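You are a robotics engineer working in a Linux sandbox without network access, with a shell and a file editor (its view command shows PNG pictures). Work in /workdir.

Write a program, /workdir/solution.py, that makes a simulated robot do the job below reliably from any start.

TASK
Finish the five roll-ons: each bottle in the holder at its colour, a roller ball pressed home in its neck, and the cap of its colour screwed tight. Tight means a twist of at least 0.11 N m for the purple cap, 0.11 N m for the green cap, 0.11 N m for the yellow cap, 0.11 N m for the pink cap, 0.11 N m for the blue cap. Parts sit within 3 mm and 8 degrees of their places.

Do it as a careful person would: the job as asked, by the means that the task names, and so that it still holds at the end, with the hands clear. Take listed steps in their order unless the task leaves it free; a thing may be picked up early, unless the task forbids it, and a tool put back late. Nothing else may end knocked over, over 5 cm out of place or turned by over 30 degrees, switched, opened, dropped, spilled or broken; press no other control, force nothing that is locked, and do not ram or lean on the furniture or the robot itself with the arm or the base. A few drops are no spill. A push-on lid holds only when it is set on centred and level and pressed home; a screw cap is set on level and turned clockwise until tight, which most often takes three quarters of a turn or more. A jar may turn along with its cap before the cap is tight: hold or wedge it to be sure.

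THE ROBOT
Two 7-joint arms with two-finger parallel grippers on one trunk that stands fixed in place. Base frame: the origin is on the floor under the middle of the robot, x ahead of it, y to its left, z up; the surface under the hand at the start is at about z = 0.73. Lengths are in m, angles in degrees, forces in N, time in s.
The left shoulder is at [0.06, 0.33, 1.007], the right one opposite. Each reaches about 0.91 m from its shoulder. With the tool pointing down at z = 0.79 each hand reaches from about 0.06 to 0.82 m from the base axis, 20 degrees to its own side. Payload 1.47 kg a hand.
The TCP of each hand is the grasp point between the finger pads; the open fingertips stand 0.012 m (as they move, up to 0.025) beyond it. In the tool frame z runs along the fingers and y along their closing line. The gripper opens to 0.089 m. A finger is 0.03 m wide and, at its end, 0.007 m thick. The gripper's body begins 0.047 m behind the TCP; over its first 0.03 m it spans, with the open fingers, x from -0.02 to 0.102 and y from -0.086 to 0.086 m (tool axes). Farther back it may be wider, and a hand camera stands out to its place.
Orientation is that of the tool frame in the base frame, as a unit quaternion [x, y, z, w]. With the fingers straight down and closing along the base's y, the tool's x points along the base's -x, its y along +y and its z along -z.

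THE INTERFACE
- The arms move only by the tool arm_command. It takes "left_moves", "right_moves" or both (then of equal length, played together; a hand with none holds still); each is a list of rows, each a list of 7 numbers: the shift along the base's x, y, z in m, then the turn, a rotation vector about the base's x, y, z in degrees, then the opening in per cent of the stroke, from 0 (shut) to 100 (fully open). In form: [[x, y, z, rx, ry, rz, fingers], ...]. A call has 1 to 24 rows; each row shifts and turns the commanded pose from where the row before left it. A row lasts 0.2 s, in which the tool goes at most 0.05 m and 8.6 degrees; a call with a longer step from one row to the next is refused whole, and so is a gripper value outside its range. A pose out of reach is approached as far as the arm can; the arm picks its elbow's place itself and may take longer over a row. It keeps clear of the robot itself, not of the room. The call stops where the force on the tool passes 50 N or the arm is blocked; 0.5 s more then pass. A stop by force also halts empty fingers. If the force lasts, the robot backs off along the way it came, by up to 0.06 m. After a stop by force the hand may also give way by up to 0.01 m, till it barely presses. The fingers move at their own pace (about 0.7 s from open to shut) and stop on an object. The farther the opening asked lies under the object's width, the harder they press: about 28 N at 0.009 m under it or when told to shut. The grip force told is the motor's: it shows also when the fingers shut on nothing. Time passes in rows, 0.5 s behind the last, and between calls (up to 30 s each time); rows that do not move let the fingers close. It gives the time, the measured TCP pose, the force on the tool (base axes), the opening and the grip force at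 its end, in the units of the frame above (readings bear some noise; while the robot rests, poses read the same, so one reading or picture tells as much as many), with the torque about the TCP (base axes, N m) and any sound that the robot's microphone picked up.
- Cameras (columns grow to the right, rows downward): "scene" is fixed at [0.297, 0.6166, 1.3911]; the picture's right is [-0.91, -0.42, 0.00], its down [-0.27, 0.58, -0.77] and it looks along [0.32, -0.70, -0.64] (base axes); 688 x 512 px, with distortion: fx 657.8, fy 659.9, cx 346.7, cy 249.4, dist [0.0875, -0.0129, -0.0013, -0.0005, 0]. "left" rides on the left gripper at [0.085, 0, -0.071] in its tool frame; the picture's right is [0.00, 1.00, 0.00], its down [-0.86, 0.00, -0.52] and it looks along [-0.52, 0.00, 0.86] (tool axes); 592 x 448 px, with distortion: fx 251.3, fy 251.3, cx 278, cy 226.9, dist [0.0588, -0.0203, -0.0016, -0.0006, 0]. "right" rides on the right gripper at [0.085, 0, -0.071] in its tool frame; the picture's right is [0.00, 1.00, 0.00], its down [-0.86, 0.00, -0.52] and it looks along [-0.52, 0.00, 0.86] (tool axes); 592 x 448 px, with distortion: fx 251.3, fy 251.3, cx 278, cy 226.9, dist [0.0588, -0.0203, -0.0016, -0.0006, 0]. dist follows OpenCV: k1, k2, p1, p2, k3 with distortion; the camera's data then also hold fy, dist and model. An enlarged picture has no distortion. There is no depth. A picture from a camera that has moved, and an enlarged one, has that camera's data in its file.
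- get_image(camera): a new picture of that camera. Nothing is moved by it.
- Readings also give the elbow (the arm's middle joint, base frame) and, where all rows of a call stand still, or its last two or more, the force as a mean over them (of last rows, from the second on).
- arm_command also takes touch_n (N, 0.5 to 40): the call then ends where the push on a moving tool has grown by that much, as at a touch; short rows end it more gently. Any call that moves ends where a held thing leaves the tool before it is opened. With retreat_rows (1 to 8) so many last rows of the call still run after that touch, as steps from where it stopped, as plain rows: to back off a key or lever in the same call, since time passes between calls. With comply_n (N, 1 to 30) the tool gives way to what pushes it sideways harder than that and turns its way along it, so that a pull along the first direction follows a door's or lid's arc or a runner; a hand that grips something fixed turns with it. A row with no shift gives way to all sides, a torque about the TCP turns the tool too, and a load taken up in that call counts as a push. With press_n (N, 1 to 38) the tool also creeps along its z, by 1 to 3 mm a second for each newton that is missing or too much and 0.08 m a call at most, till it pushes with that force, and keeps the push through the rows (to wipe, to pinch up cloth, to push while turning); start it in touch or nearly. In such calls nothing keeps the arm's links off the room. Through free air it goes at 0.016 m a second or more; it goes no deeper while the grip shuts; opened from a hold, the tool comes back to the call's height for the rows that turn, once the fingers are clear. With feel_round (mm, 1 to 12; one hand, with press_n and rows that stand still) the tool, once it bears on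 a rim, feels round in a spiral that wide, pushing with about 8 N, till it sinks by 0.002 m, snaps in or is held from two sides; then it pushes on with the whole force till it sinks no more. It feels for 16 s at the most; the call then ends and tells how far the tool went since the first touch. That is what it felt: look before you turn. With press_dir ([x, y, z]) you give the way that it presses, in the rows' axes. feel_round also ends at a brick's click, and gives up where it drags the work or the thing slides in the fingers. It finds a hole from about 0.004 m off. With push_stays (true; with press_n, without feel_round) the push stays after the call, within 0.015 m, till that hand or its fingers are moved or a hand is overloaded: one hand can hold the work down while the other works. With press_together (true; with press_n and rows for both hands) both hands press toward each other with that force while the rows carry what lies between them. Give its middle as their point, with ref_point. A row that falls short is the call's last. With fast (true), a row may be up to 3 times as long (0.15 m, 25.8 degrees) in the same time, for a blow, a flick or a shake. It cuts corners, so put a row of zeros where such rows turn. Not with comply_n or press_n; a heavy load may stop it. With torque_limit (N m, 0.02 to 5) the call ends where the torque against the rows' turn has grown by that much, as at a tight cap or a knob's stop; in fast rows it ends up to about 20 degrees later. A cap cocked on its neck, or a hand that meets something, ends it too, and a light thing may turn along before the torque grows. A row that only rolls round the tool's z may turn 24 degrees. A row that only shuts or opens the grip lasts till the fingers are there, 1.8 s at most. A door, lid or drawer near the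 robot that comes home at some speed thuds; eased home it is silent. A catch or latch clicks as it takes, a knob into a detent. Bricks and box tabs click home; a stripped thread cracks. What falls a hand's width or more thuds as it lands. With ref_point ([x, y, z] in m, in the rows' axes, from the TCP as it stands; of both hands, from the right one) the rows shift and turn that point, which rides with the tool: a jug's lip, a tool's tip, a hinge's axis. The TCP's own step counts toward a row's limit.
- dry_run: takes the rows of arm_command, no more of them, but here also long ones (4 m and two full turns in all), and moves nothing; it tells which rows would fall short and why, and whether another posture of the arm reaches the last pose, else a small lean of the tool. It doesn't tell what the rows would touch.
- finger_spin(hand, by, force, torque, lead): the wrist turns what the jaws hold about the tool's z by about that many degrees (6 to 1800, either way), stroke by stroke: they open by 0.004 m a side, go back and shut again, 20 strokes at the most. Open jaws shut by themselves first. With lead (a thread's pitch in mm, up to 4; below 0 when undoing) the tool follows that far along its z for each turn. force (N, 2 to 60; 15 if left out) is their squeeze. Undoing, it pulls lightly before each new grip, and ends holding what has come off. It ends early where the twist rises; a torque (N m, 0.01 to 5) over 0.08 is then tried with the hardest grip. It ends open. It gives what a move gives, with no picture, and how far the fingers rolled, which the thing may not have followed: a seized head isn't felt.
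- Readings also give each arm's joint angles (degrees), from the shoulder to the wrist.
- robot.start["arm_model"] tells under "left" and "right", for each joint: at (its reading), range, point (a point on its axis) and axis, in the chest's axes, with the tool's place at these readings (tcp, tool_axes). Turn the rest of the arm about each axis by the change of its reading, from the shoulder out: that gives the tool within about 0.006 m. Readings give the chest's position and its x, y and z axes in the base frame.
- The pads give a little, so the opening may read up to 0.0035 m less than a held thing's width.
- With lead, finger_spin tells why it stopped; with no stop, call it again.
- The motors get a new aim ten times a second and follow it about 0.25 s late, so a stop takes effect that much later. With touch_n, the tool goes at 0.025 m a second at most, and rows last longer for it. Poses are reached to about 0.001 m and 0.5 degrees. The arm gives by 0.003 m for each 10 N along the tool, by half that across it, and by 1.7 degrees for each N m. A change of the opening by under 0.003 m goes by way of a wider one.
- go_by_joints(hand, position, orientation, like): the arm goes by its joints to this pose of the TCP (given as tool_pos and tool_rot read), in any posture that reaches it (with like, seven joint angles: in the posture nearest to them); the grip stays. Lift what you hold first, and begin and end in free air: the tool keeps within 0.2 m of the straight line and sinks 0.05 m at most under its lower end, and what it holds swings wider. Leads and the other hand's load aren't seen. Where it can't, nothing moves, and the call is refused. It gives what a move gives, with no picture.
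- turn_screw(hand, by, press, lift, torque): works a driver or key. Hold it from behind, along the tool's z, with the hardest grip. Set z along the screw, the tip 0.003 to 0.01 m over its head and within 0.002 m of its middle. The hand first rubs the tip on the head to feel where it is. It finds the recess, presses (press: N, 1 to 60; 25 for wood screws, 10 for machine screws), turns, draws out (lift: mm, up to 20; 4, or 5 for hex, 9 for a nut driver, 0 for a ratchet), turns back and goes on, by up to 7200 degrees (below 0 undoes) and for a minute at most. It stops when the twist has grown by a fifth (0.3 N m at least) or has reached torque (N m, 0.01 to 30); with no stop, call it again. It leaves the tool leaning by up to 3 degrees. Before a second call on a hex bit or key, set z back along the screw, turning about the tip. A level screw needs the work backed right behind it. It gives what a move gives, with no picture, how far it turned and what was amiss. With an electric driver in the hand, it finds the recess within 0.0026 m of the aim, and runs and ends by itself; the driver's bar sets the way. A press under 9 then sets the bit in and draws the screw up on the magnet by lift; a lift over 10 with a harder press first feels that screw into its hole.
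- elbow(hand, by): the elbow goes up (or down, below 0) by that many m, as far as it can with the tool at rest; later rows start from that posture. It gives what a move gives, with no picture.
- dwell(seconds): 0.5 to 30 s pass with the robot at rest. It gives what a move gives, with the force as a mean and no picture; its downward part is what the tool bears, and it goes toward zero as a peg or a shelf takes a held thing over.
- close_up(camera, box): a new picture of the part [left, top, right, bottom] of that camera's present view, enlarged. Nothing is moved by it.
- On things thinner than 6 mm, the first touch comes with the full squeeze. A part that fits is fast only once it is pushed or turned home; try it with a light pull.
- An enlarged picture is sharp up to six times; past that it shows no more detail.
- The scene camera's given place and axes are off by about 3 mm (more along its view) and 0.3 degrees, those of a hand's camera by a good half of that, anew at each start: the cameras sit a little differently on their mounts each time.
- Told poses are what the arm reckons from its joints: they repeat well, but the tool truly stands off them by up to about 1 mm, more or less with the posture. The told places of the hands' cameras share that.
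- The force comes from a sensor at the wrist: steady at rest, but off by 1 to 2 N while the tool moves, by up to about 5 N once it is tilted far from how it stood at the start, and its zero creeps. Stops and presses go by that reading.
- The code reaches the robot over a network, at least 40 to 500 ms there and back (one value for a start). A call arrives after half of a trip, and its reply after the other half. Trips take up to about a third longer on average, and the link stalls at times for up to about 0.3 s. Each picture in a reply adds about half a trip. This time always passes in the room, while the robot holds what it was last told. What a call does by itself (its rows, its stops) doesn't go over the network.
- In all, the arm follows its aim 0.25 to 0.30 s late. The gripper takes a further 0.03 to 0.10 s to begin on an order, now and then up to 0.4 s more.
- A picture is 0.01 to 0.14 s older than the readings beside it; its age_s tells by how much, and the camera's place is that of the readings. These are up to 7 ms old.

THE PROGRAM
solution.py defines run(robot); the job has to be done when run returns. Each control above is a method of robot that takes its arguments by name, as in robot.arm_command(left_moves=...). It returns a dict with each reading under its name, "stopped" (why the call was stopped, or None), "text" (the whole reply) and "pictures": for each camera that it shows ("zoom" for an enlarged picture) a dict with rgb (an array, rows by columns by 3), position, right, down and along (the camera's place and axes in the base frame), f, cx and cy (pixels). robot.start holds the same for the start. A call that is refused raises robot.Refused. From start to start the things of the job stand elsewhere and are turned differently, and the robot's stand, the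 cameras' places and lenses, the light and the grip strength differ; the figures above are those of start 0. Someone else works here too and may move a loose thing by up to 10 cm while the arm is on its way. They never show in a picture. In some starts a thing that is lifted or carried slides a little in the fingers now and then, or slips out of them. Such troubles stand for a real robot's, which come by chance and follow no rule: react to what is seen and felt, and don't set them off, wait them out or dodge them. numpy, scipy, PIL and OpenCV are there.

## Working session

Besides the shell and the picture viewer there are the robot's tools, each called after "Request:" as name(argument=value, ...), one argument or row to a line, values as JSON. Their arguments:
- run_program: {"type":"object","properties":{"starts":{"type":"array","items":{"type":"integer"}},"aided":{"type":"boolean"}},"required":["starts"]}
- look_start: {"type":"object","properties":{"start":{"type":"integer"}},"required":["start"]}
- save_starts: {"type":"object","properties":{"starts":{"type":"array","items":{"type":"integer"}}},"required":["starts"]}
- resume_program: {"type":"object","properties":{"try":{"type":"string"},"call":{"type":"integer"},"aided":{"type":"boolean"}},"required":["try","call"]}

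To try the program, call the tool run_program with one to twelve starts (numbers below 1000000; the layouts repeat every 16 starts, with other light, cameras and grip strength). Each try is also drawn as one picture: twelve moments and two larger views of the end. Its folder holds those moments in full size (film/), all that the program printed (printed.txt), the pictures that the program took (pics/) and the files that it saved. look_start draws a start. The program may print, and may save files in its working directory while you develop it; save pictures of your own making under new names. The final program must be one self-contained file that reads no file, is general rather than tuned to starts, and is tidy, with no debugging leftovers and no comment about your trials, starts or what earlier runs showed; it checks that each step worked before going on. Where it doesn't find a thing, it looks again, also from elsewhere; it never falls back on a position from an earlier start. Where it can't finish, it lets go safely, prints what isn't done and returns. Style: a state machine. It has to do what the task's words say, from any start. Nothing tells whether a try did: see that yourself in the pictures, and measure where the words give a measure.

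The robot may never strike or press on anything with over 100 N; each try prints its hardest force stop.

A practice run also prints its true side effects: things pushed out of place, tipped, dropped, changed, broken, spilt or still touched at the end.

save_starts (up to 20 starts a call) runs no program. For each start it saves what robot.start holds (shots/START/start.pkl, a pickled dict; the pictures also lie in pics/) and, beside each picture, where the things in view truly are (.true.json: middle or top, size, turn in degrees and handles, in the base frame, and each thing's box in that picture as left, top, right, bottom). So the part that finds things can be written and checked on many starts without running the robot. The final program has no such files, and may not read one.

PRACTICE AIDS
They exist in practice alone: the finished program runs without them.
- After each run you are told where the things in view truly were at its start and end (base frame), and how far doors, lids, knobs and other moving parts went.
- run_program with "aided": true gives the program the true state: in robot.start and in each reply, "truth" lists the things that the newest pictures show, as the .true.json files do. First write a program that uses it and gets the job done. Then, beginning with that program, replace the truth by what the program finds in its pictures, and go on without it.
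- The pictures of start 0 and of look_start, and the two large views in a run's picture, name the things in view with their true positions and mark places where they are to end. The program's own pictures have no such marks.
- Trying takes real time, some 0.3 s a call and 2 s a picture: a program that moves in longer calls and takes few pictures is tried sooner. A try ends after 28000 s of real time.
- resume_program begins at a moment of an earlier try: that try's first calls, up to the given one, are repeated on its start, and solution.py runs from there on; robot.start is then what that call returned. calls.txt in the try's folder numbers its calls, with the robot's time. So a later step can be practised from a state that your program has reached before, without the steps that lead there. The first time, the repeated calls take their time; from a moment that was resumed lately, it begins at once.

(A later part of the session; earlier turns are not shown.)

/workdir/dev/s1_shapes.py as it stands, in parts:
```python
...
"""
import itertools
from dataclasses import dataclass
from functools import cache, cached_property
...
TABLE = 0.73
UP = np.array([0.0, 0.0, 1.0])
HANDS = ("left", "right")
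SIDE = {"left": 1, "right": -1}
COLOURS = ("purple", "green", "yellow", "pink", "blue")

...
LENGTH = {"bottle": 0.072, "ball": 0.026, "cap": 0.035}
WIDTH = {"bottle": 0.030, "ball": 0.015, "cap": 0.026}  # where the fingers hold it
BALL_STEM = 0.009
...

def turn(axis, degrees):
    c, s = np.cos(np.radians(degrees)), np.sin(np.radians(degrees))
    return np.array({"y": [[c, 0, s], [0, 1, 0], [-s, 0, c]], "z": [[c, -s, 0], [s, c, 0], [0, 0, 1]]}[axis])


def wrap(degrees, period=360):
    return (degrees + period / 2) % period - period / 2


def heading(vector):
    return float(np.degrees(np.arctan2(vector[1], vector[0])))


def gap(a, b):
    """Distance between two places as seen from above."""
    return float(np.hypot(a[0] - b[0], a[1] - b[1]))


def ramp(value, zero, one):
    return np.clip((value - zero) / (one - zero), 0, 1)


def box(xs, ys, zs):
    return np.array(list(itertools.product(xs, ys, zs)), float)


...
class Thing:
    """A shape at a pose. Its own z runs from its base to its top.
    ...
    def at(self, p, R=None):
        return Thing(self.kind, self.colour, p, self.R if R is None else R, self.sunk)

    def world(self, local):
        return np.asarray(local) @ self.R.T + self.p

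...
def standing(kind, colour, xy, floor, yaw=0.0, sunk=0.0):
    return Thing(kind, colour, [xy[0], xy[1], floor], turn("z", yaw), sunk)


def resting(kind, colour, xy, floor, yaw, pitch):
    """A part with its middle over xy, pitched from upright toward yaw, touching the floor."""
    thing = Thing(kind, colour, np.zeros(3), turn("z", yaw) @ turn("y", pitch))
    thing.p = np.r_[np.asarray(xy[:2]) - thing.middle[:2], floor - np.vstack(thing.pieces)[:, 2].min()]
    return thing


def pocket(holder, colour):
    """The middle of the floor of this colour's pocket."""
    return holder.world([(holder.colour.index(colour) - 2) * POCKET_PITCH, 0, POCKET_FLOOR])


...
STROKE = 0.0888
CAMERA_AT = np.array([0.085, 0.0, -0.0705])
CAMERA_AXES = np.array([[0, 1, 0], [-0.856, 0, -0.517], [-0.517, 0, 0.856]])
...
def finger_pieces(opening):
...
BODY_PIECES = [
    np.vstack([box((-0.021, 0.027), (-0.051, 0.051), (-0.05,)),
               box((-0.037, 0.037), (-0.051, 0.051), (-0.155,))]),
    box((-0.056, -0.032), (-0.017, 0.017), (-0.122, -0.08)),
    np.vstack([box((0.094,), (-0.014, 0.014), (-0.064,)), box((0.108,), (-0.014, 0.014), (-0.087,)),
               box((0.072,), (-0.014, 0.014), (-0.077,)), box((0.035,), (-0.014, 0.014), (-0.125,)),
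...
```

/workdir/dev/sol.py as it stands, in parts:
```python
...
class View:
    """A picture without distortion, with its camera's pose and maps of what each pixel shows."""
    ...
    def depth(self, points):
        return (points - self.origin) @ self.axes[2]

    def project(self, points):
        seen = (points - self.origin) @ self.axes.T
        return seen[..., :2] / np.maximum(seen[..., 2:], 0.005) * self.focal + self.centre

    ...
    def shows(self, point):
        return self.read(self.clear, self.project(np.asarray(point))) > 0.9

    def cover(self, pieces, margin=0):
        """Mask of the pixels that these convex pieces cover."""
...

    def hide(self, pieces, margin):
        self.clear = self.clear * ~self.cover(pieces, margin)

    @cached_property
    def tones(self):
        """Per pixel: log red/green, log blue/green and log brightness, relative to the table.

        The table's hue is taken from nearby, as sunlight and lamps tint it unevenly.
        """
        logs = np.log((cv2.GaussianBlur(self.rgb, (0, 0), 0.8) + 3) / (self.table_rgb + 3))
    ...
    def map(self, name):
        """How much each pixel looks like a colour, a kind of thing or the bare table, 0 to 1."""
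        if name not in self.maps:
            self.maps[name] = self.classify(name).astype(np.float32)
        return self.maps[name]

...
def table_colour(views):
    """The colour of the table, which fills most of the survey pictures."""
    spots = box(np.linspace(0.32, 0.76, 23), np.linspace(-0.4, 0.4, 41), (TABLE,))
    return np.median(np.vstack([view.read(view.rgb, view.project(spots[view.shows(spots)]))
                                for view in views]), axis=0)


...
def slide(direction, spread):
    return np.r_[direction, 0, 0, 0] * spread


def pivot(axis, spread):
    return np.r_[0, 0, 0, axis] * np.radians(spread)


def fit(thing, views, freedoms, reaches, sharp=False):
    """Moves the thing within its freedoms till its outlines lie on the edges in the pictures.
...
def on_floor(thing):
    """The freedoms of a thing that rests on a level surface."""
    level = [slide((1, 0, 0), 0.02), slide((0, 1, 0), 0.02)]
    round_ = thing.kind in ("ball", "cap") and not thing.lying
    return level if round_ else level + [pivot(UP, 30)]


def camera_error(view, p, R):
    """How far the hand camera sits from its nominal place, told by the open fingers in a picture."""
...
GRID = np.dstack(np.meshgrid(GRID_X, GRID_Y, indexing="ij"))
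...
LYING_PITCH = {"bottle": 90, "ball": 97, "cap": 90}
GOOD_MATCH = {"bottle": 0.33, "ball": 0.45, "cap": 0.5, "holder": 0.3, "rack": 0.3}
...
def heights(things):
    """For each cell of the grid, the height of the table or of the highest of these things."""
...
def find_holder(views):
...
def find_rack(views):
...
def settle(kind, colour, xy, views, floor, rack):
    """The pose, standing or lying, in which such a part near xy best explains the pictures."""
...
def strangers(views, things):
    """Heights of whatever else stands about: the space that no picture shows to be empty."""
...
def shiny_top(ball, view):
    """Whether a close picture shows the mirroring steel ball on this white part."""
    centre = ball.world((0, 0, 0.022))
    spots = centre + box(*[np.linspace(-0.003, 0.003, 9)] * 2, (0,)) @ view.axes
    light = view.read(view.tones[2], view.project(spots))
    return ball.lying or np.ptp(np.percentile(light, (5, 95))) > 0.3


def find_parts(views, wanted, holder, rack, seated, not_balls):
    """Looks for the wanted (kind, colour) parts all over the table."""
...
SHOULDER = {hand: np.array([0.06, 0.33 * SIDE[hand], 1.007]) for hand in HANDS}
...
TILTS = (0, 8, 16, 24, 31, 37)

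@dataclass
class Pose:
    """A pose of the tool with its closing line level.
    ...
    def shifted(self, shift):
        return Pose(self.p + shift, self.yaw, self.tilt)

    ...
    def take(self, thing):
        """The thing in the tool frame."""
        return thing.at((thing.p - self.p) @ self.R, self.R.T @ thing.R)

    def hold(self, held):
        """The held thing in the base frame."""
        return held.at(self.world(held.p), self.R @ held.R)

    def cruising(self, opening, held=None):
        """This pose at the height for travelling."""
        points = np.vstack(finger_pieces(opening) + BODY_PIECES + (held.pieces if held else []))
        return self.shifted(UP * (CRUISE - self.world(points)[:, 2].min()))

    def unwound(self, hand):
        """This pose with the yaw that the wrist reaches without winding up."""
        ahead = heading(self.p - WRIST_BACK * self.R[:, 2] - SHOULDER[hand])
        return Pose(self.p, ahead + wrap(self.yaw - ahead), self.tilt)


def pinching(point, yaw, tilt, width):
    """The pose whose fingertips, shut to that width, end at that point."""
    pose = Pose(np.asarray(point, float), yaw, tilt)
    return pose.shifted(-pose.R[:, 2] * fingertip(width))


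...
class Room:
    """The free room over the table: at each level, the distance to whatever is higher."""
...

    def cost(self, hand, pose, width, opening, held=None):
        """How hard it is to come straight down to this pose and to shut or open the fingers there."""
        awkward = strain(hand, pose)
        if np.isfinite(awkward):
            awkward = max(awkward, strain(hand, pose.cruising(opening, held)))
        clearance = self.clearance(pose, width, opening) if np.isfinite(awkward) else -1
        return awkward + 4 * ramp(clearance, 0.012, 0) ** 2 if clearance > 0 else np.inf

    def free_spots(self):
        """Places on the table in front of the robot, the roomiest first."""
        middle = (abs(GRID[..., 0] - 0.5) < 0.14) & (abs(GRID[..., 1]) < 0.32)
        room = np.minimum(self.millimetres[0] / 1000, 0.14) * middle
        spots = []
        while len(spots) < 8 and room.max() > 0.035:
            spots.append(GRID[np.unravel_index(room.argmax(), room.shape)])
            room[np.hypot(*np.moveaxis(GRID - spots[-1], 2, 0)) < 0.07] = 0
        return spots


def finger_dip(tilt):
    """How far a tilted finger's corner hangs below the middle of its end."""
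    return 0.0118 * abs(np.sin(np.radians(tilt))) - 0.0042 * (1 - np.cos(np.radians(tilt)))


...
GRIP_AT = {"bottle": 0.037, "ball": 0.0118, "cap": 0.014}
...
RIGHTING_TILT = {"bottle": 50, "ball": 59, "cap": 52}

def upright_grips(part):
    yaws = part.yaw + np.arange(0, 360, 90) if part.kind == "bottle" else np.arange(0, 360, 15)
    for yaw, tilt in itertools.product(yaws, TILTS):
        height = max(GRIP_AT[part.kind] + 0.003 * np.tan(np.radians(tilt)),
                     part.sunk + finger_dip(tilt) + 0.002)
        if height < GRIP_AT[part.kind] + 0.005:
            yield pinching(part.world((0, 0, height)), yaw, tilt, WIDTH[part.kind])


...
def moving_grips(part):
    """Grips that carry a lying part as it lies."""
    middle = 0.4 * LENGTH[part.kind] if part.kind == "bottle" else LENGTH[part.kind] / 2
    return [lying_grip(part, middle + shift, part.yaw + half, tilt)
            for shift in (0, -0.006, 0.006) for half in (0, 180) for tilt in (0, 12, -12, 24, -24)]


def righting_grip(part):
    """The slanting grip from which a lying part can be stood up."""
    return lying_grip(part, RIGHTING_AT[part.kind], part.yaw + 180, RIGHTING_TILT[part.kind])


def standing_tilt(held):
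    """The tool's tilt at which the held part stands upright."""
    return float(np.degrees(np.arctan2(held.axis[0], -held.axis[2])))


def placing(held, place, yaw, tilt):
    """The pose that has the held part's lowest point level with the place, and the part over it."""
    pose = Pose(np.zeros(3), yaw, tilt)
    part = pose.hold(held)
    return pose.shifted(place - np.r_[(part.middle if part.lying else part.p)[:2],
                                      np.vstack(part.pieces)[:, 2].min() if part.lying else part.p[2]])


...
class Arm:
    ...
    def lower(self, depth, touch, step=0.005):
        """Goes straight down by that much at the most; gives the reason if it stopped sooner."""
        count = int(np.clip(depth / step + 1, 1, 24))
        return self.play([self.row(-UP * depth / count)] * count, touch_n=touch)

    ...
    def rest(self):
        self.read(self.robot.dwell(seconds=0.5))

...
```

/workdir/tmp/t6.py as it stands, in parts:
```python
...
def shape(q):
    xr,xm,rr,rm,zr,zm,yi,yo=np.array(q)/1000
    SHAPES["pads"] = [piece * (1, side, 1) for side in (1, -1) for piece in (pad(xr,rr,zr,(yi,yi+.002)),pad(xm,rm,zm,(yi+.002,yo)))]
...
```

View /workdir/tmp/a.png

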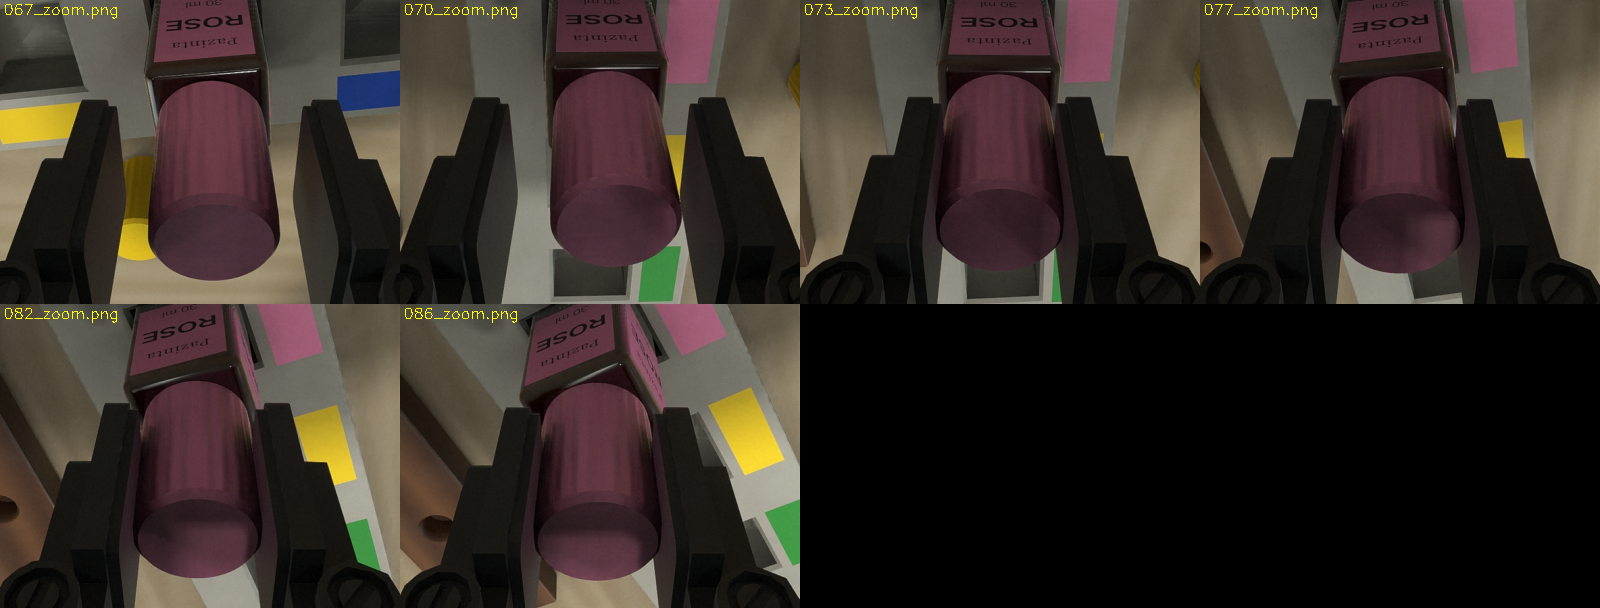

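```bash
cd /workdir/dev && python3 - <<'E'
import re
def sub(f,a,b,n=1):
    s=open(f).read(); assert s.count(a)>=1,(f,a); open(f,'w').write(s.replace(a,b) if n==0 else s.replace(a,b,n))
sub('s1_shapes.py','import itertools\n','import copy\nimport itertools\nimport re\nfrom collections import Counter\n')
sub('s1_shapes.py','COLOURS = (','KINDS = ("bottle", "ball", "cap")  # in the order in which they go together\nCOLOURS = (')
sub('s2_view.py','''    def hide(self, pieces, margin):
        self.clear = self.clear * ~self.cover(pieces, margin)
''','''    def hide(self, pieces, margin):
        self.clear = self.clear * ~self.cover(pieces, margin)

    def without(self, things):
        """This view with these things masked out."""
        view = copy.copy(self)
        view.hide([piece for thing in things for piece in thing.pieces], self.focal[0] * 0.008)
        return view
''')
s=open('s5_plan.py').read()
a=s.index('    def cost(self, hand, pose, width'); b=s.index('    def free_spots')
s=s[:a]+'''    def cost(self, hand, pose, width, opening):
        """How hard it is to come straight down to this pose and to shut or open the fingers there."""
        clearance = self.clearance(pose, width, opening)
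        if clearance <= 0:
            return np.inf
        return max(strain(hand, pose), strain(hand, pose.cruising(opening))) + 4 * ramp(clearance, 0.012, 0) ** 2

    def easiest(self, hand, poses, width, *spares):
        """Cost, pose and opening of the best of these poses; each further spare opening costs more."""
        best = (np.inf, None, None)
        for least, pose in sorted(((strain(hand, pose), pose) for pose in poses), key=lambda pair: pair[0]):
            for extra, spare in enumerate(spares):
                if least + extra < best[0]:
                    opening = round(width + spare, 4)
                    cost = self.cost(hand, pose, width, opening) + extra
                    best = (cost, pose, opening) if cost < best[0] else best
        return best

'''+s[b:]
open('s5_plan.py','w').write(s)
E
cat > s6_scene.py <<'E'


# ---------------------------------------------------------------------------- the scene

# Heights over a pocket's floor: of each part's base when it is home, and of what it passes on its way there.
HOME = {"bottle": 0.0, "ball": 0.063, "cap": 0.0585}
RIM = {"bottle": 0.020, "ball": 0.072, "cap": 0.089}
SUNK = {"bottle": 0.020, "ball": BALL_STEM, "cap": 0.0}
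GRIP_SPARES, RELEASE_SPARE = (0.015, 0.008), 0.010
DETOUR = 15  # the cost of setting a part down on the way


@dataclass
class Plan:
    """Who takes a part how, and where to: into a colour's pocket or, without one, onto the table."""
    cost: float
    hand: str
    part: Thing
    grip: Pose
    opening: float
    release: Pose
    colour: str = None


class Scene:
    """What is known to be where, and the ways to move it."""

    def __init__(self):
        self.holder = self.rack = None
        self.loose = []
        self.filled = dict.fromkeys(COLOURS, 0)  # how many parts each pocket has
        self.not_balls = []  # places of white things that proved to be something else
        self.barred = []  # hands and poses that did not work
        self.strangers = heights([])
        self.overhead = Room(self.strangers)

    def seat(self, kind, colour):
        """The part as it is to sit at that colour."""
        return Thing(kind, None if kind == "ball" else colour, pocket(self.holder, colour) + UP * HOME[kind],
                     turn("z", self.holder.yaw), SUNK[kind])

    def stack(self, colour):
        return [self.seat(kind, colour) for kind in KINDS[:self.filled[colour]]]

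    def seated(self, but=None):
        return [part for colour in COLOURS if colour != but for part in self.stack(colour)]

    @property
    def fixtures(self):
        return [thing for thing in (self.holder, self.rack) if thing]

    def room(self, part=None, colour=None):
        """The room that is left by everything but this part and this colour's stack."""
        things = self.fixtures + self.seated(but=colour) + [other for other in self.loose if other is not part]
        return Room(np.maximum(self.strangers, heights(things)))

    def survey(self, views):
        """Finds everything anew in these pictures of the whole table."""
        holder = find_holder(views)
        if holder is None:
            raise Trouble("the holder is not to be seen")
        self.holder, self.rack = holder, find_rack(views)
        wanted = [(kind, None if kind == "ball" else colour)
                  for colour in COLOURS for kind in KINDS[self.filled[colour]:]]
        self.loose = find_parts(views, wanted, self.holder, self.rack, self.seated(), self.not_balls)
        self.strangers = strangers(views, self.fixtures + self.seated() + self.loose)
        self.overhead = Room(self.strangers)

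    def unblocked(self, thing, views, held=()):
        """The views without the parts that may stand before this one."""
        others = [other for other in self.seated() + self.loose if gap(other.middle, thing.middle) > 0.006]
        return [view.without([*held, *(other for other in others
                                       if view.depth(other.middle) < view.depth(thing.middle))]) for view in views]

    def refit(self, part, views):
        """The loose part as these close pictures show it."""
        views = self.unblocked(part, views)
        part = settle(part.kind, part.colour, part.middle[:2], views, heights(self.fixtures), self.rack)
        return fit(part, views, on_floor(part), (0.0015, 0.001), sharp=True)

    def changed(self, view, point):
        """Whether the picture shows bare table where something near the point was last seen."""
        spots = [part.middle for part in self.loose] + [pocket(self.holder, colour) for colour in COLOURS]
        patches = [spot + box(*[(-0.003, 0, 0.003)] * 2, (0,)) for spot in spots if gap(spot, point) < 0.17]
        return any(view.shows(spots).all() and view.read(view.map("table"), view.project(spots)).mean() > 0.8
                   for spots in patches)

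    def refit_holder(self, views, held=()):
        """Fits the holder to close pictures, with room for the errors of the arm's readings."""
        views = [view.without([*held, *self.seated(), *self.loose]) for view in views]
        holder = standing("holder", self.holder.colour, self.holder.p, TABLE, self.holder.yaw)
        holder = fit(holder, views, on_floor(holder), (0.008, 0.004, 0.002))
        slack = [slide(UP, 0.001), pivot((1, 0, 0), 0.2), pivot((0, 1, 0), 0.2)]
        holder = fit(holder, views, on_floor(holder) + slack, (0.0015, 0.001), sharp=True)
        if holder.score < GOOD_MATCH["holder"]:
            raise Trouble("the holder is not where it was")
        self.holder = holder

    def refit_seated(self, kind, colour, views, held=(), rise=0.0002):
        """The part in this colour's stack as close pictures show it; it may stand higher by about rise."""
        part = self.seat(kind, colour)
        views = self.unblocked(part, views, [*held, *self.stack(colour)[KINDS.index(kind) + 1:]])
        freedoms = [slide((1, 0, 0), 0.0005), slide((0, 1, 0), 0.0005), slide(UP, rise)]
        freedoms += [pivot(UP, 2)] * (kind == "bottle")
        part = max((fit(part.at(part.p + UP * start), views, freedoms, (0.004, 0.002)) for start in (0, rise)),
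                   key=lambda guess: guess.score)
        return fit(part, views, freedoms, (0.0015, 0.001), sharp=True)

    def easiest(self, room, hand, poses, kind, *spares):
        poses = [pose for pose in poses if not any(hand == who and pose.near(barred, 0.02, 20)
                                                   for who, barred in self.barred)]
        return room.easiest(hand, poses, WIDTH[kind], *spares)

    def plans(self, parts, colours):
        """Ways to bring one of these parts home, or at least nearer to that."""
        rooms = cache(lambda colour: self.room(colour=colour))
        deliveries, plans = {}, []
        for part in parts:
            room = self.room(part)
            if not part.upright:
                plans += self.righting_plans(part, room)
                continue
            for hand, tilt in itertools.product(HANDS, TILTS):
                cost, grip, opening = self.easiest(room, hand, upright_grips(part, tilt), part.kind, *GRIP_SPARES)
                for colour in colours if grip else ():
                    if part.colour in (None, colour):
                        if (hand, tilt, colour) not in deliveries:
                            seat = self.seat(part.kind, colour)
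                            poses = [placing(grip.take(part), seat.p, yaw, tilt) for yaw in grip_yaws(seat)]
                            deliveries[hand, tilt, colour] = self.easiest(rooms(colour), hand, poses, part.kind,
                                                                          RELEASE_SPARE)
                        more, release, _ = deliveries[hand, tilt, colour]
                        plans.append(Plan(cost + more + tilt / 20, hand, part, grip, opening, release, colour))
        return [plan for plan in plans if np.isfinite(plan.cost)]

    def relay_plans(self, part):
        """Ways to set an upright part down on a free spot between the hands."""
        room, plans = self.room(part), []
        spots = [spot for spot in room.free_spots() if gap(spot, part.middle) > 0.06]
        for hand, tilt in itertools.product(HANDS, TILTS):
            cost, grip, opening = self.easiest(room, hand, upright_grips(part, tilt), part.kind, *GRIP_SPARES)
            for spot in spots if grip else ():
                poses = [placing(grip.take(part), spot, yaw, tilt) for yaw in range(0, 360, 30)]
                more, release, _ = self.easiest(room, hand, poses, part.kind, RELEASE_SPARE)
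                plans.append(Plan(DETOUR + cost + more + tilt / 20 + 20 * gap(spot, (0.5, 0)),
                                  hand, part, grip, opening, release))
        return [plan for plan in plans if np.isfinite(plan.cost)]

    def righting_plans(self, part, room):
        """Ways to stand a lying part up, or to lay it where that can be done."""
        spots, plans = room.free_spots(), []
        for hand in HANDS:
            held = righting_grip(part).take(part)
            poses = [placing(held, spot, yaw, standing_tilt(held)) for spot in spots for yaw in range(0, 360, 15)]
            standing_cost, stand, _ = self.easiest(room, hand, poses, part.kind, RELEASE_SPARE)
            cost, grip, opening = self.easiest(room, hand, [righting_grip(part)], part.kind, *GRIP_SPARES)
            plans.append(Plan(DETOUR + cost + standing_cost, hand, part, grip, opening, stand))

            poses = [placing(held, spot, yaw, RIGHTING_TILT[part.kind]) for spot in spots for yaw in range(0, 360, 15)]
            later_cost, later, _ = self.easiest(room, hand, poses, part.kind, GRIP_SPARES[0])
            for mover in HANDS if later else ():
                laid = later.hold(held)
                for grip in moving_grips(part):
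                    cost, grip, opening = self.easiest(room, mover, [grip], part.kind, *GRIP_SPARES)
                    if grip:
                        poses = [placing(grip.take(part), np.r_[laid.middle[:2], TABLE],
                                         grip.yaw + laid.yaw - part.yaw, grip.tilt)]
                        more, release, _ = self.easiest(room, mover, poses, part.kind, RELEASE_SPARE)
                        plans.append(Plan(DETOUR + 4 + cost + more + abs(grip.tilt) / 20 + later_cost + standing_cost,
                                          mover, part, grip, opening, release))
        return [plan for plan in plans if np.isfinite(plan.cost)]

    def over(self, colour, arm):
        """Hand and pose for working straight down on this colour's stack, if possible near the arm's pose."""
        top = self.seat("cap", colour).world((0, 0, GRIP_AT["cap"]))
        options = [(hand, pinching(top, yaw, 0, WIDTH["cap"])) for hand in HANDS for yaw in range(0, 360, 10)]
        return min(options, key=lambda option: strain(option[0], option[1].cruising(0.04)) + strain(*option)
                   + (option[0] != arm.hand) + abs(wrap(option[1].yaw - arm.pose.yaw)) / 200)
E
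git mv 2>/dev/null; mv s6_arm.py s7_arm.py
python3 - <<'E'
def sub(f,a,b):
    s=open(f).read(); assert s.count(a)==1,(f,a); open(f,'w').write(s.replace(a,b))
f='s5_plan.py'
sub(f,'''def upright_grips(part):
    yaws = part.yaw + np.arange(0, 360, 90) if part.kind == "bottle" else np.arange(0, 360, 15)
    for yaw, tilt in itertools.product(yaws, TILTS):
        height = max(GRIP_AT[part.kind] + 0.003 * np.tan(np.radians(tilt)),
                     part.sunk + finger_dip(tilt) + 0.002)
        if height < GRIP_AT[part.kind] + 0.005:
            yield pinching(part.world((0, 0, height)), yaw, tilt, WIDTH[part.kind])
''','''def grip_yaws(part):
    return part.yaw + np.arange(0, 360, 90) if part.kind == "bottle" else np.arange(0, 360, 15)


def upright_grips(part, tilt):
    height = max(GRIP_AT[part.kind] + 0.003 * np.tan(np.radians(tilt)), part.sunk + finger_dip(tilt) + 0.002)
    if height > GRIP_AT[part.kind] + 0.005:
        return []
    return [pinching(part.world((0, 0, height)), yaw, tilt, WIDTH[part.kind]) for yaw in grip_yaws(part)]
''')
sub(f,'''    def world(self, local):
''','''    def near(self, other, distance, angle):
        return (np.linalg.norm(self.p - other.p) < distance and abs(wrap(self.yaw - other.yaw)) < angle
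                and abs(self.tilt - other.tilt) < max(angle / 4, 1))

    def toward(self, other, share):
        return Pose(self.p + share * (other.p - self.p), self.yaw + share * (other.yaw - self.yaw),
                    self.tilt + share * (other.tilt - self.tilt))

    def steps(self, other, step, turn_step=8.2):
        """Poses on the straight way to the other one."""
        angle = np.hypot(other.yaw - self.yaw, other.tilt - self.tilt)
        count = int(max(np.linalg.norm(other.p - self.p) / step, angle / turn_step) + 1)
        return [self.toward(other, (index + 1) / count) for index in range(count)]

    def world(self, local):
''')
sub(f,'''        points = np.vstack(finger_pieces(opening) + BODY_PIECES + (held.pieces if held else []))
''','''        points = np.vstack([hand_corners(opening), *(held.pieces if held else [])])
''')
sub(f,'''@dataclass
class Pose:''','''@cache
def hand_corners(opening):
    return np.vstack(finger_pieces(opening) + BODY_PIECES)


@dataclass
class Pose:''')
sub(f,'''            spots.append(GRID[np.unravel_index(room.argmax(), room.shape)])
            room[np.hypot(*np.moveaxis(GRID - spots[-1], 2, 0)) < 0.07] = 0''','''            spots.append(np.r_[GRID[np.unravel_index(room.argmax(), room.shape)], TABLE])
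            room[np.hypot(*np.moveaxis(GRID - spots[-1][:2], 2, 0)) < 0.07] = 0''')
f='s1_shapes.py'
sub(f,'''def turn(axis, degrees):''','''class Trouble(Exception):
    """A step did not work."""


def turn(axis, degrees):''')
E
cat > s7_arm.py <<'E'


# ---------------------------------------------------------------------------- the arms

class Arm:
    """One arm with its gripper and its camera. Moves start from the measured pose."""

    def __init__(self, robot, hand):
        self.robot, self.hand = robot, hand
        self.lens = robot.start["pictures"][hand]
        self.camera_at, self.calibrated = CAMERA_AT, False
        self.table_rgb = None
        self.opening = STROKE
        self.held = None  # the part in the fingers, in the tool frame
        self.read(robot.start)

    def read(self, reply):
        def reading(name):
            return reply[f"{self.hand}_{name}"]

        p = np.array(reading("tool_pos"), float)
        self.R = Rotation.from_quat(reading("tool_rot")).as_matrix()
        wound = heading(p - SHOULDER[self.hand]) + SIDE[self.hand] * reading("joint angles")[6]
        yaw = wound + wrap(heading(self.R[:, 1]) + 90 - wound)
        along = self.R[:, 2] @ turn("z", yaw)
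        self.pose = Pose(p, yaw, heading((-along[2], along[0])))
        self.width = reading("grip_width")
        self.stopped, self.text = reply["stopped"], reply["text"]
        return self.stopped

    @property
    def load(self):
        """The held part, if there is one, in the base frame."""
        return [self.held.at(self.R @ self.held.p + self.pose.p, self.R @ self.held.R)] if self.held else []

    def holds(self, kind):
        return -0.0045 < self.width - WIDTH[kind] < 0.0035

    def row(self, shift=(0, 0, 0), spin=(0, 0, 0)):
        return [*map(float, shift), *map(float, spin), float(100 * self.opening / STROKE)]

    def rows(self, poses, step, turn_step=8.2):
        rows, last, R = [], self.pose, self.R
        for end in poses:
            for pose in last.steps(end, step, turn_step):
                spin = np.degrees(Rotation.from_matrix(pose.R @ R.T).as_rotvec())
                spin *= min(1, 1.04 * turn_step / max(np.linalg.norm(spin), 1e-9))
                rows.append(self.row(pose.p - last.p, spin))
                last, R = pose, Rotation.from_rotvec(spin, degrees=True).as_matrix() @ R
        return rows

    def play(self, rows, **options):
        """Runs the rows; gives the reason if they were stopped."""
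        for first in range(0, len(rows), 24):
            moves = {f"{self.hand}_moves": rows[first:first + 24]}
            if self.read(self.robot.arm_command(**moves, **options)):
                break
        return self.stopped

    def move(self, *poses, step=0.045):
        """Moves through free air, and ends at rest."""
        rows = self.rows(poses, step)
        for _ in range(3):
            if self.play(rows + [self.row()] * 2):
                raise Trouble(f"the {self.hand} arm was stopped on its way: {self.stopped}")
            if self.pose.near(poses[-1], 0.0015, 1.5):
                return
            rows = self.rows(poses[-1:], step)
        raise Trouble(f"the {self.hand} arm does not get to its place")

    def reaches(self, *poses):
        rows = self.rows(poses, 0.2, 40)[:24]
        return "fall short" not in self.robot.dry_run(**{f"{self.hand}_moves": rows})["text"]

    def creep(self, pose, touch, step=0.005):
        """Goes toward the pose till the push grows by that force; tells whether it did."""
        step = max(step, np.linalg.norm(pose.p - self.pose.p) / 23.5)
        return bool(self.play(self.rows([pose], step), touch_n=touch))

    def grip(self, opening):
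        self.opening = opening
        self.play([self.row()] * 2)

    def spin(self, by, **options):
        """Turns what is between the fingers; gives how far they rolled."""
        self.read(self.robot.finger_spin(hand=self.hand, by=by, **options))
        rolled = re.search(r"fingers rolled: *(-?[\d.]+)", self.text)
        return abs(float(rolled.group(1))) if rolled else 0.0

    def view(self, picture, masked=True):
        R = np.array([picture[name] for name in ("right", "down", "along")]).T @ CAMERA_AXES
        view = View(picture, self.pose.p + R @ self.camera_at, self.table_rgb)
        if masked:
            pieces = finger_pieces(self.width) + BODY_PIECES[:1]
            view.hide([piece @ R.T + self.pose.p for piece in pieces], view.focal[0] * 0.015)
        return view

    def look(self):
        return self.view(self.robot.get_image(camera=self.hand)["pictures"][self.hand])

    def zoom(self, point, radius, masked=True):
        """An enlarged picture that shows that far around the point."""
        seen = CAMERA_AXES @ ((point - self.pose.p) @ self.R - self.camera_at)
        size = np.array(self.lens["rgb"].shape[1::-1])
        half = np.clip(self.lens["f"] * radius / max(seen[2], 0.05), 38, size[1] / 2 - 2) * size / size[1]
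        middle = self.lens["f"] * seen[:2] / max(seen[2], 0.05) + (self.lens["cx"], self.lens["cy"])
        middle = np.clip(middle, half, size - half)
        corners = [int(value) for value in (*(middle - half), *(middle + half))]
        return self.view(self.robot.close_up(camera=self.hand, box=corners)["pictures"]["zoom"], masked)

    def examine(self, point, radius):
        """A wide and an enlarged picture, taken at rest."""
        self.read(self.robot.dwell(seconds=0.5))
        return [self.look(), self.zoom(point, radius)]

    def calibrate(self):
        """Finds the camera's true place on the hand, from the open fingers seen against the table."""
        self.grip(STROKE)
        self.table_rgb = table_colour([self.look()])
        view = self.zoom(self.pose.p, 0.047, masked=False)
        error, score = camera_error(view, self.pose.p, view.axes.T @ CAMERA_AXES)
        if score > 0.65:
            self.camera_at, self.calibrated = CAMERA_AT + error, True

    def refit_held(self, views):
        """Finds how the part sits in the fingers now; it may have slid or swung."""
        (part,), (across, closing, along) = self.load, self.R.T
        freedoms = [slide(across, 0.003), slide(along, 0.003), slide(closing, 0.0004), pivot(closing, 4)]
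        guesses = [fit(part.at(part.p - UP * sag), views, freedoms, (0.005, 0.003, 0.002)) for sag in (0, 0.006)]
        part = max(guesses, key=lambda guess: guess.score)
        part = fit(part, views, freedoms, (0.0015, 0.001), sharp=True)
        if part.score > GOOD_MATCH[part.kind]:
            self.held = part.at((part.p - self.pose.p) @ self.R, self.R.T @ part.R)
E
cat > s8_job.py <<'E'


# ---------------------------------------------------------------------------- the job

SURVEY = ((0.46, 0.34, 10), (0.68, 0.34, 22), (0.68, 0.11, 22), (0.46, 0.11, 10))  # x, y to its side, tilt
ELSEWHERE = ((0, 0), (-0.05, 0.06), (-0.03, -0.07))  # shifts for looking again
PUSH = {"bottle": 6, "ball": 17, "cap": 5}  # the force that tells that a part has gone in
SEATED_WITHIN = {"bottle": 0.004, "ball": 0.007, "cap": 0.009}  # of its height at home, when it is let go
CLOSE_MATCH = {"bottle": 0.3, "ball": 0.65, "cap": 0.55}
PRESS_FORCE = 30
TWIST, THREAD_PITCH = 0.2, 2.5
PATIENCE = 10  # setbacks with one roll-on before it is given up


class Job:
    """The state machine. Each state is a method that does one step and returns the next state."""

    def __init__(self, robot):
        self.robot = robot
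        self.arms = {hand: Arm(robot, hand) for hand in HANDS}
        self.arm = self.arms["right"]  # the one at work; the other is parked
        self.scene = Scene()
        self.plan = None
        self.colour = None  # of the roll-on being worked on
        self.top = None  # its top part, as last seen
        self.tight = set()
        self.unchecked = []  # colours whose stacks are to be looked at
        self.inspected = False
        self.setbacks = Counter()
        self.surveys = 0
        self.stale = 0  # surveys in a row that were made for a change in the surroundings

    def run(self):
        state = self.survey
        while state:
            try:
                state = state()
            except (Trouble, self.robot.Refused) as trouble:
                print(f"{state.__name__}: {trouble}")
                self.setbacks[self.colour] += 1
                hopeless = self.setbacks[None] > PATIENCE or self.setbacks.total() > 4 * PATIENCE
                state = None if state == self.finish else self.finish if hopeless else self.recover
        for colour in COLOURS:
            if colour not in self.tight:
                missing = [*KINDS[self.scene.filled[colour]:], "tightening"]
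                print(f"Not done: the {colour} roll-on ({', '.join(missing)}).")
        print(f"{len(self.tight)} of {len(COLOURS)} roll-ons are finished.")

    # ---- moving about

    def raised(self, pose):
        """The pose, lifted to travelling height if it is lower."""
        held = self.arm.held
        cruising = pose.cruising(WIDTH[held.kind] if held else self.arm.opening, held)
        return max(pose, cruising, key=lambda option: option.p[2])

    def rise(self):
        above = self.raised(self.arm.pose)
        if above.p[2] > self.arm.pose.p[2] + 0.002:
            self.arm.move(above, step=0.02)

    def travel(self, goal):
        """Goes over the parts to the pose, drawing back from tall things where it must."""
        self.rise()
        arm = self.arm
        goal, paths = self.raised(goal.unwound(arm.hand)), []
        for back in (0, 0.06, 0.12, 0.2):
            shift = np.array([-back, 0, back / 3])
            stops = [arm.pose, *([arm.pose.shifted(shift), goal.shifted(shift)] if back else []), goal]
            path = [self.raised(pose) for start, end in itertools.pairwise(stops)
                    for pose in start.steps(end, 0.035)]
            paths.append((min(self.scene.overhead.clearance(pose, 0.05) for pose in path) - back / 50, path))
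            if paths[-1][0] > 0.005:
                break
        arm.move(*max(paths, key=lambda option: option[0])[1])

    def park(self):
        self.travel(Pose(np.array([0.3, 0.45 * SIDE[self.arm.hand], 1.0]), 0, 0))

    def use(self, hand):
        if hand != self.arm.hand:
            self.park()
            self.arm = self.arms[hand]

    def let_go(self):
        arm = self.arm
        arm.grip(round(WIDTH[arm.held.kind] + RELEASE_SPARE, 4))
        arm.held = None

    def mind_load(self):
        if not self.arm.holds(self.arm.held.kind):
            lost, self.arm.held = self.arm.held, None
            raise Trouble(f"the {lost} is no longer in the fingers")

    # ---- states

    def survey(self):
        """Looks over the whole table with both hands."""
        shift = ELSEWHERE[self.surveys % len(ELSEWHERE)]
        self.surveys += 1
        views = []
        for hand in sorted(HANDS, key=lambda hand: (hand == self.arm.hand) == (self.surveys == 1)):
            self.use(hand)
            arm, own = self.arm, []
            for x, y, tilt in SURVEY:
                self.travel(Pose(np.array([x + shift[0], (y + shift[1]) * SIDE[hand], 1.0]), 0, tilt))
                if not arm.calibrated:
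                    arm.calibrate()
                if arm.opening:
                    arm.grip(0)
                own.append(arm.look())
            arm.table_rgb = table_colour(own)
            for view in own:
                view.table_rgb = arm.table_rgb
            views += own
        self.scene.survey(views)
        return self.choose

    def choose(self):
        """Picks the next step: all the bottles first, then the balls, then the caps."""
        scene = self.scene
        alive = [colour for colour in COLOURS if self.setbacks[colour] < PATIENCE]
        self.unchecked = [colour for colour in self.unchecked if colour in alive]
        if self.unchecked:
            self.colour = self.unchecked[0]
            return self.check
        level = min((scene.filled[colour] for colour in alive), default=len(KINDS))
        if level == len(KINDS):
            return self.finish if self.inspected else self.inspect
        colours = [colour for colour in alive if scene.filled[colour] == level]
        parts = [part for part in scene.loose if part.kind == KINDS[level] and part.colour in (None, *colours)]
        self.colour = colours[0]
        if not parts:
            self.setbacks[self.colour] += 1
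            raise Trouble(f"no {KINDS[level]} for the {self.colour} roll-on is to be seen")
        plans = scene.plans(parts, colours)
        if not plans:
            neighbours = [other for other in scene.loose
                          if any(gap(other.middle, part.middle) < 0.07 for part in parts)]
            plans = [plan for part in neighbours if part.upright for plan in scene.relay_plans(part)]
            self.setbacks[self.colour] += 1
        if not plans:
            scene.barred.clear()
            raise Trouble(f"there is no way to take the {parts[0]}")
        self.plan = min(plans, key=lambda plan: plan.cost + 0.5 * (plan.hand != self.arm.hand))
        self.colour = self.plan.colour or self.plan.part.colour or self.colour
        return self.approach

    def approach(self):
        """Goes over the part and looks at it closely."""
        scene, plan = self.scene, self.plan
        self.use(plan.hand)
        arm = self.arm
        arm.opening = plan.opening
        way = []
        for pose in (plan.grip.unwound(arm.hand), plan.release.unwound(arm.hand)):
            way += [self.raised(pose), pose, self.raised(pose)]
            if not arm.reaches(*way):
                scene.barred.append((arm.hand, pose))
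                return self.choose
        self.travel(plan.grip)
        views = arm.examine(plan.part.middle, LENGTH[plan.part.kind] / 2 + 0.02)
        part = scene.refit(plan.part, views)
        if part.score < CLOSE_MATCH[part.kind] or (part.kind == "ball" and not shiny_top(part, views[1])):
            if part.kind == "ball" and part.score > GOOD_MATCH["ball"]:
                scene.not_balls.append(part.middle)
            raise Trouble(f"the {part} is not where it was")
        scene.loose[scene.loose.index(plan.part)] = part
        if self.stale < 2 and scene.changed(views[0], part.middle):
            self.stale += 1
            return self.survey
        self.stale = 0

        grips = upright_grips(part, plan.grip.tilt) if part.upright else [righting_grip(part), *moving_grips(part)]
        grips = [grip for grip in grips if grip.near(plan.grip, 0.012, 14)]
        grip = min(grips, key=lambda grip: np.linalg.norm(grip.p - plan.grip.p), default=None)
        if grip is None or scene.room(part).clearance(grip, WIDTH[part.kind], plan.opening) < 0:
            self.setbacks[self.colour] += 0.5
            return self.choose
        plan.part, plan.grip = part, grip.unwound(arm.hand)
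        return self.grasp

    def grasp(self):
        """Comes down around the part, shuts the fingers and lifts it."""
        arm, plan = self.arm, self.plan
        arm.move(self.raised(plan.grip))
        if arm.creep(plan.grip, touch=5):
            self.scene.barred.append((arm.hand, plan.grip))
            raise Trouble(f"the fingers touched something on their way to the {plan.part}")
        arm.grip(0)
        if not arm.holds(plan.part.kind):
            arm.grip(plan.opening)
            raise Trouble(f"the fingers did not shut on the {plan.part}")
        arm.held = arm.pose.take(plan.part)
        arm.held.p[1] -= arm.held.middle[1]
        arm.held.sunk = 0.0
        self.scene.loose.remove(plan.part)
        self.rise()
        self.mind_load()
        return self.carry

    def carry(self):
        self.travel(self.plan.release)
        self.mind_load()
        return self.align if self.plan.colour else self.set_down

    def align(self):
        """Brings the part just over its seat, looking at both till they are in line."""
        arm, scene, colour = self.arm, self.scene, self.colour
        kind = arm.held.kind
        for _ in range(5):
            seat = scene.seat(kind, colour)
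            rim = seat.p + UP * (RIM[kind] - HOME[kind])
            views = arm.examine((rim + arm.load[0].middle) / 2, np.linalg.norm(rim - arm.load[0].middle) / 2 + 0.02)
            self.mind_load()
            arm.refit_held(views)
            scene.refit_holder(views, arm.load)
            seat = scene.seat(kind, colour)
            if kind != "bottle":
                seat.p[:2] = scene.refit_seated(KINDS[KINDS.index(kind) - 1], colour, views, arm.load).p[:2]
            yaw = arm.pose.yaw + (wrap(seat.yaw - arm.pose.yaw, 90) if kind == "bottle" else 0)
            self.plan.release = placing(arm.held, seat.p, yaw, self.tilt())
            ready = self.plan.release.shifted(UP * (RIM[kind] - HOME[kind] + 0.02))
            in_line = gap(ready.p, arm.pose.p) < 0.002 and ready.near(arm.pose, 0.02, 6)
            if in_line:
                return self.seat
            arm.move(Pose(np.r_[ready.p[:2], max(ready.p[2], arm.pose.p[2])], ready.yaw, ready.tilt), ready, step=0.02)
        raise Trouble(f"the {arm.held} does not come in line with its seat")

    def tilt(self):
        """The tool's tilt that has the held part upright; small errors are left to the part."""
        tilt = standing_tilt(self.arm.held)
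        return tilt if abs(tilt - self.arm.pose.tilt) > 2.5 else self.arm.pose.tilt

    def seat(self):
        """Lowers the part till it bears, and lets it go if it has gone in."""
        arm, home, kind = self.arm, self.plan.release, self.arm.held.kind
        entry = RIM[kind] - HOME[kind] if kind != "cap" else 0.017
        arm.move(Pose(np.r_[home.p[:2], arm.pose.p[2]], home.yaw, home.tilt))
        if not arm.creep(home.shifted(UP * (entry + 0.003)), touch=5):
            arm.creep(home.shifted(-UP * (0.004 + PUSH[kind] / 1000)), touch=PUSH[kind], step=0.001)
        self.mind_load()
        if arm.pose.p[2] - home.p[2] > SEATED_WITHIN[kind]:
            self.rise()
            self.setbacks[self.colour] += 1
            if self.setbacks[self.colour] % 3 < 1:
                raise Trouble(f"the {arm.held} does not go in")
            return self.align
        self.let_go()
        self.scene.filled[self.colour] += 1
        self.unchecked.append(self.colour)
        self.rise()
        return self.choose

    def set_down(self):
        """Sets the held part on the table, upright if it was taken for that."""
        arm, release = self.arm, self.plan.release
        arm.refit_held(arm.examine(arm.load[0].middle, LENGTH[arm.held.kind] / 2 + 0.015))
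        self.mind_load()
        part = arm.load[0]
        place = np.r_[release.hold(arm.held).middle[:2], TABLE]
        down = placing(arm.held, place, arm.pose.yaw, arm.pose.tilt if part.lying else self.tilt())
        arm.move(self.raised(down))
        if not arm.creep(down.shifted(UP * 0.005), touch=5):
            arm.creep(down.shifted(-UP * 0.008), touch=3, step=0.0007)
        part = arm.load[0]
        self.let_go()
        self.scene.loose.append(resting(part.kind, part.colour, part.middle, TABLE, part.yaw,
                                        LYING_PITCH[part.kind] if part.lying else 0))
        self.rise()
        return self.choose

    def check(self):
        """Looks at the top part of a stack and sees what it still needs."""
        scene, colour = self.scene, self.colour
        kind = KINDS[scene.filled[colour] - 1]
        hand, pose = scene.over(colour, self.arm)
        self.use(hand)
        self.arm.opening = 0.04
        self.travel(pose)
        views = self.arm.examine(scene.seat(kind, colour).middle, LENGTH[kind] / 2 + 0.02)
        scene.refit_holder(views)
        self.top = scene.refit_seated(kind, colour, views, rise=0.005)
        if self.top.score < CLOSE_MATCH[kind]:
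            scene.filled[colour] -= 1
            self.tight.discard(colour)
            self.unchecked = [other for other in self.unchecked if scene.filled[other]]
            raise Trouble(f"the {self.top} is not in its seat")
        proud = self.top.p[2] - scene.seat(kind, colour).p[2] > 0.002
        if kind == "cap" and colour not in self.tight:
            return self.screw
        if proud:
            self.setbacks[colour] += 1
            return self.unscrew if kind == "cap" else self.press
        self.unchecked.remove(colour)
        return self.choose

    def press(self):
        """Pushes the top part home with the shut fingertips."""
        arm = self.arm
        arm.grip(0)
        touch = pinching(self.top.world((0, 0, LENGTH[self.top.kind])), arm.pose.yaw, 0, 0)
        arm.move(self.raised(touch))
        if not arm.creep(touch.shifted(UP * 0.003), touch=5):
            arm.creep(touch.shifted(-UP * 0.04), touch=PRESS_FORCE, step=0.001)
        self.rise()
        return self.choose

    def straddle(self):
        """Brings the open fingers down around the cap."""
        arm = self.arm
        grip = pinching(self.top.world((0, 0, GRIP_AT["cap"])), arm.pose.yaw, 0, WIDTH["cap"])
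        arm.move(self.raised(grip))
        if arm.creep(grip, touch=5):
            raise Trouble(f"the fingers touched something on their way to the {self.top}")

    def screw(self):
        """Turns the cap till the twist has risen well above what is asked."""
        self.straddle()
        for _ in range(2):
            self.arm.spin(1080, force=15, torque=TWIST, lead=THREAD_PITCH)
            if self.arm.stopped:
                break
        tight = "rose to the torque" in (self.arm.stopped or "")
        self.rise()
        if not tight:
            self.setbacks[self.colour] += 1
            raise Trouble(f"the {self.top} does not get tight")
        self.tight.add(self.colour)
        return self.check

    def unscrew(self):
        """Backs off a cap that has jammed too high, so that it can settle level."""
        self.tight.discard(self.colour)
        self.straddle()
        self.arm.spin(-480, force=30, lead=-THREAD_PITCH)
        self.arm.grip(0.04)
        self.rise()
        return self.choose

    def inspect(self):
        """Has every roll-on looked at once more."""
        self.inspected = True
        self.unchecked = [colour for colour in COLOURS if self.scene.filled[colour]]
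        return self.choose

    def empty_hand(self):
        """Sets a held part down on a free spot."""
        arm = self.arm
        if arm.held and not arm.holds(arm.held.kind):
            arm.held = None
        if arm.held:
            room = self.scene.room()
            poses = [placing(arm.held, spot, yaw, arm.pose.tilt)
                     for spot in room.free_spots() for yaw in range(0, 360, 30)]
            self.plan.release = self.scene.easiest(room, arm.hand, poses, arm.held.kind, RELEASE_SPARE)[1] or self.plan.grip
            self.travel(self.plan.release)
            self.set_down()

    def recover(self):
        self.empty_hand()
        self.rise()
        return self.survey

    def finish(self):
        self.empty_hand()
        self.park()


def run(robot):
    Job(robot).run()
E
cat > build.sh <<'E'
#!/bin/bash
cd /workdir/dev && cat s[0-9]_*.py > sol.py
if [ "$1" = dev ]; then cat sol.py devlog.py > ../solution.py; fi
if [ "$1" = final ]; then cp sol.py ../solution.py; fi
E
./build.sh; python3 -c "import sol"; wc -l sol.py
```

```text
1561 sol.py
```

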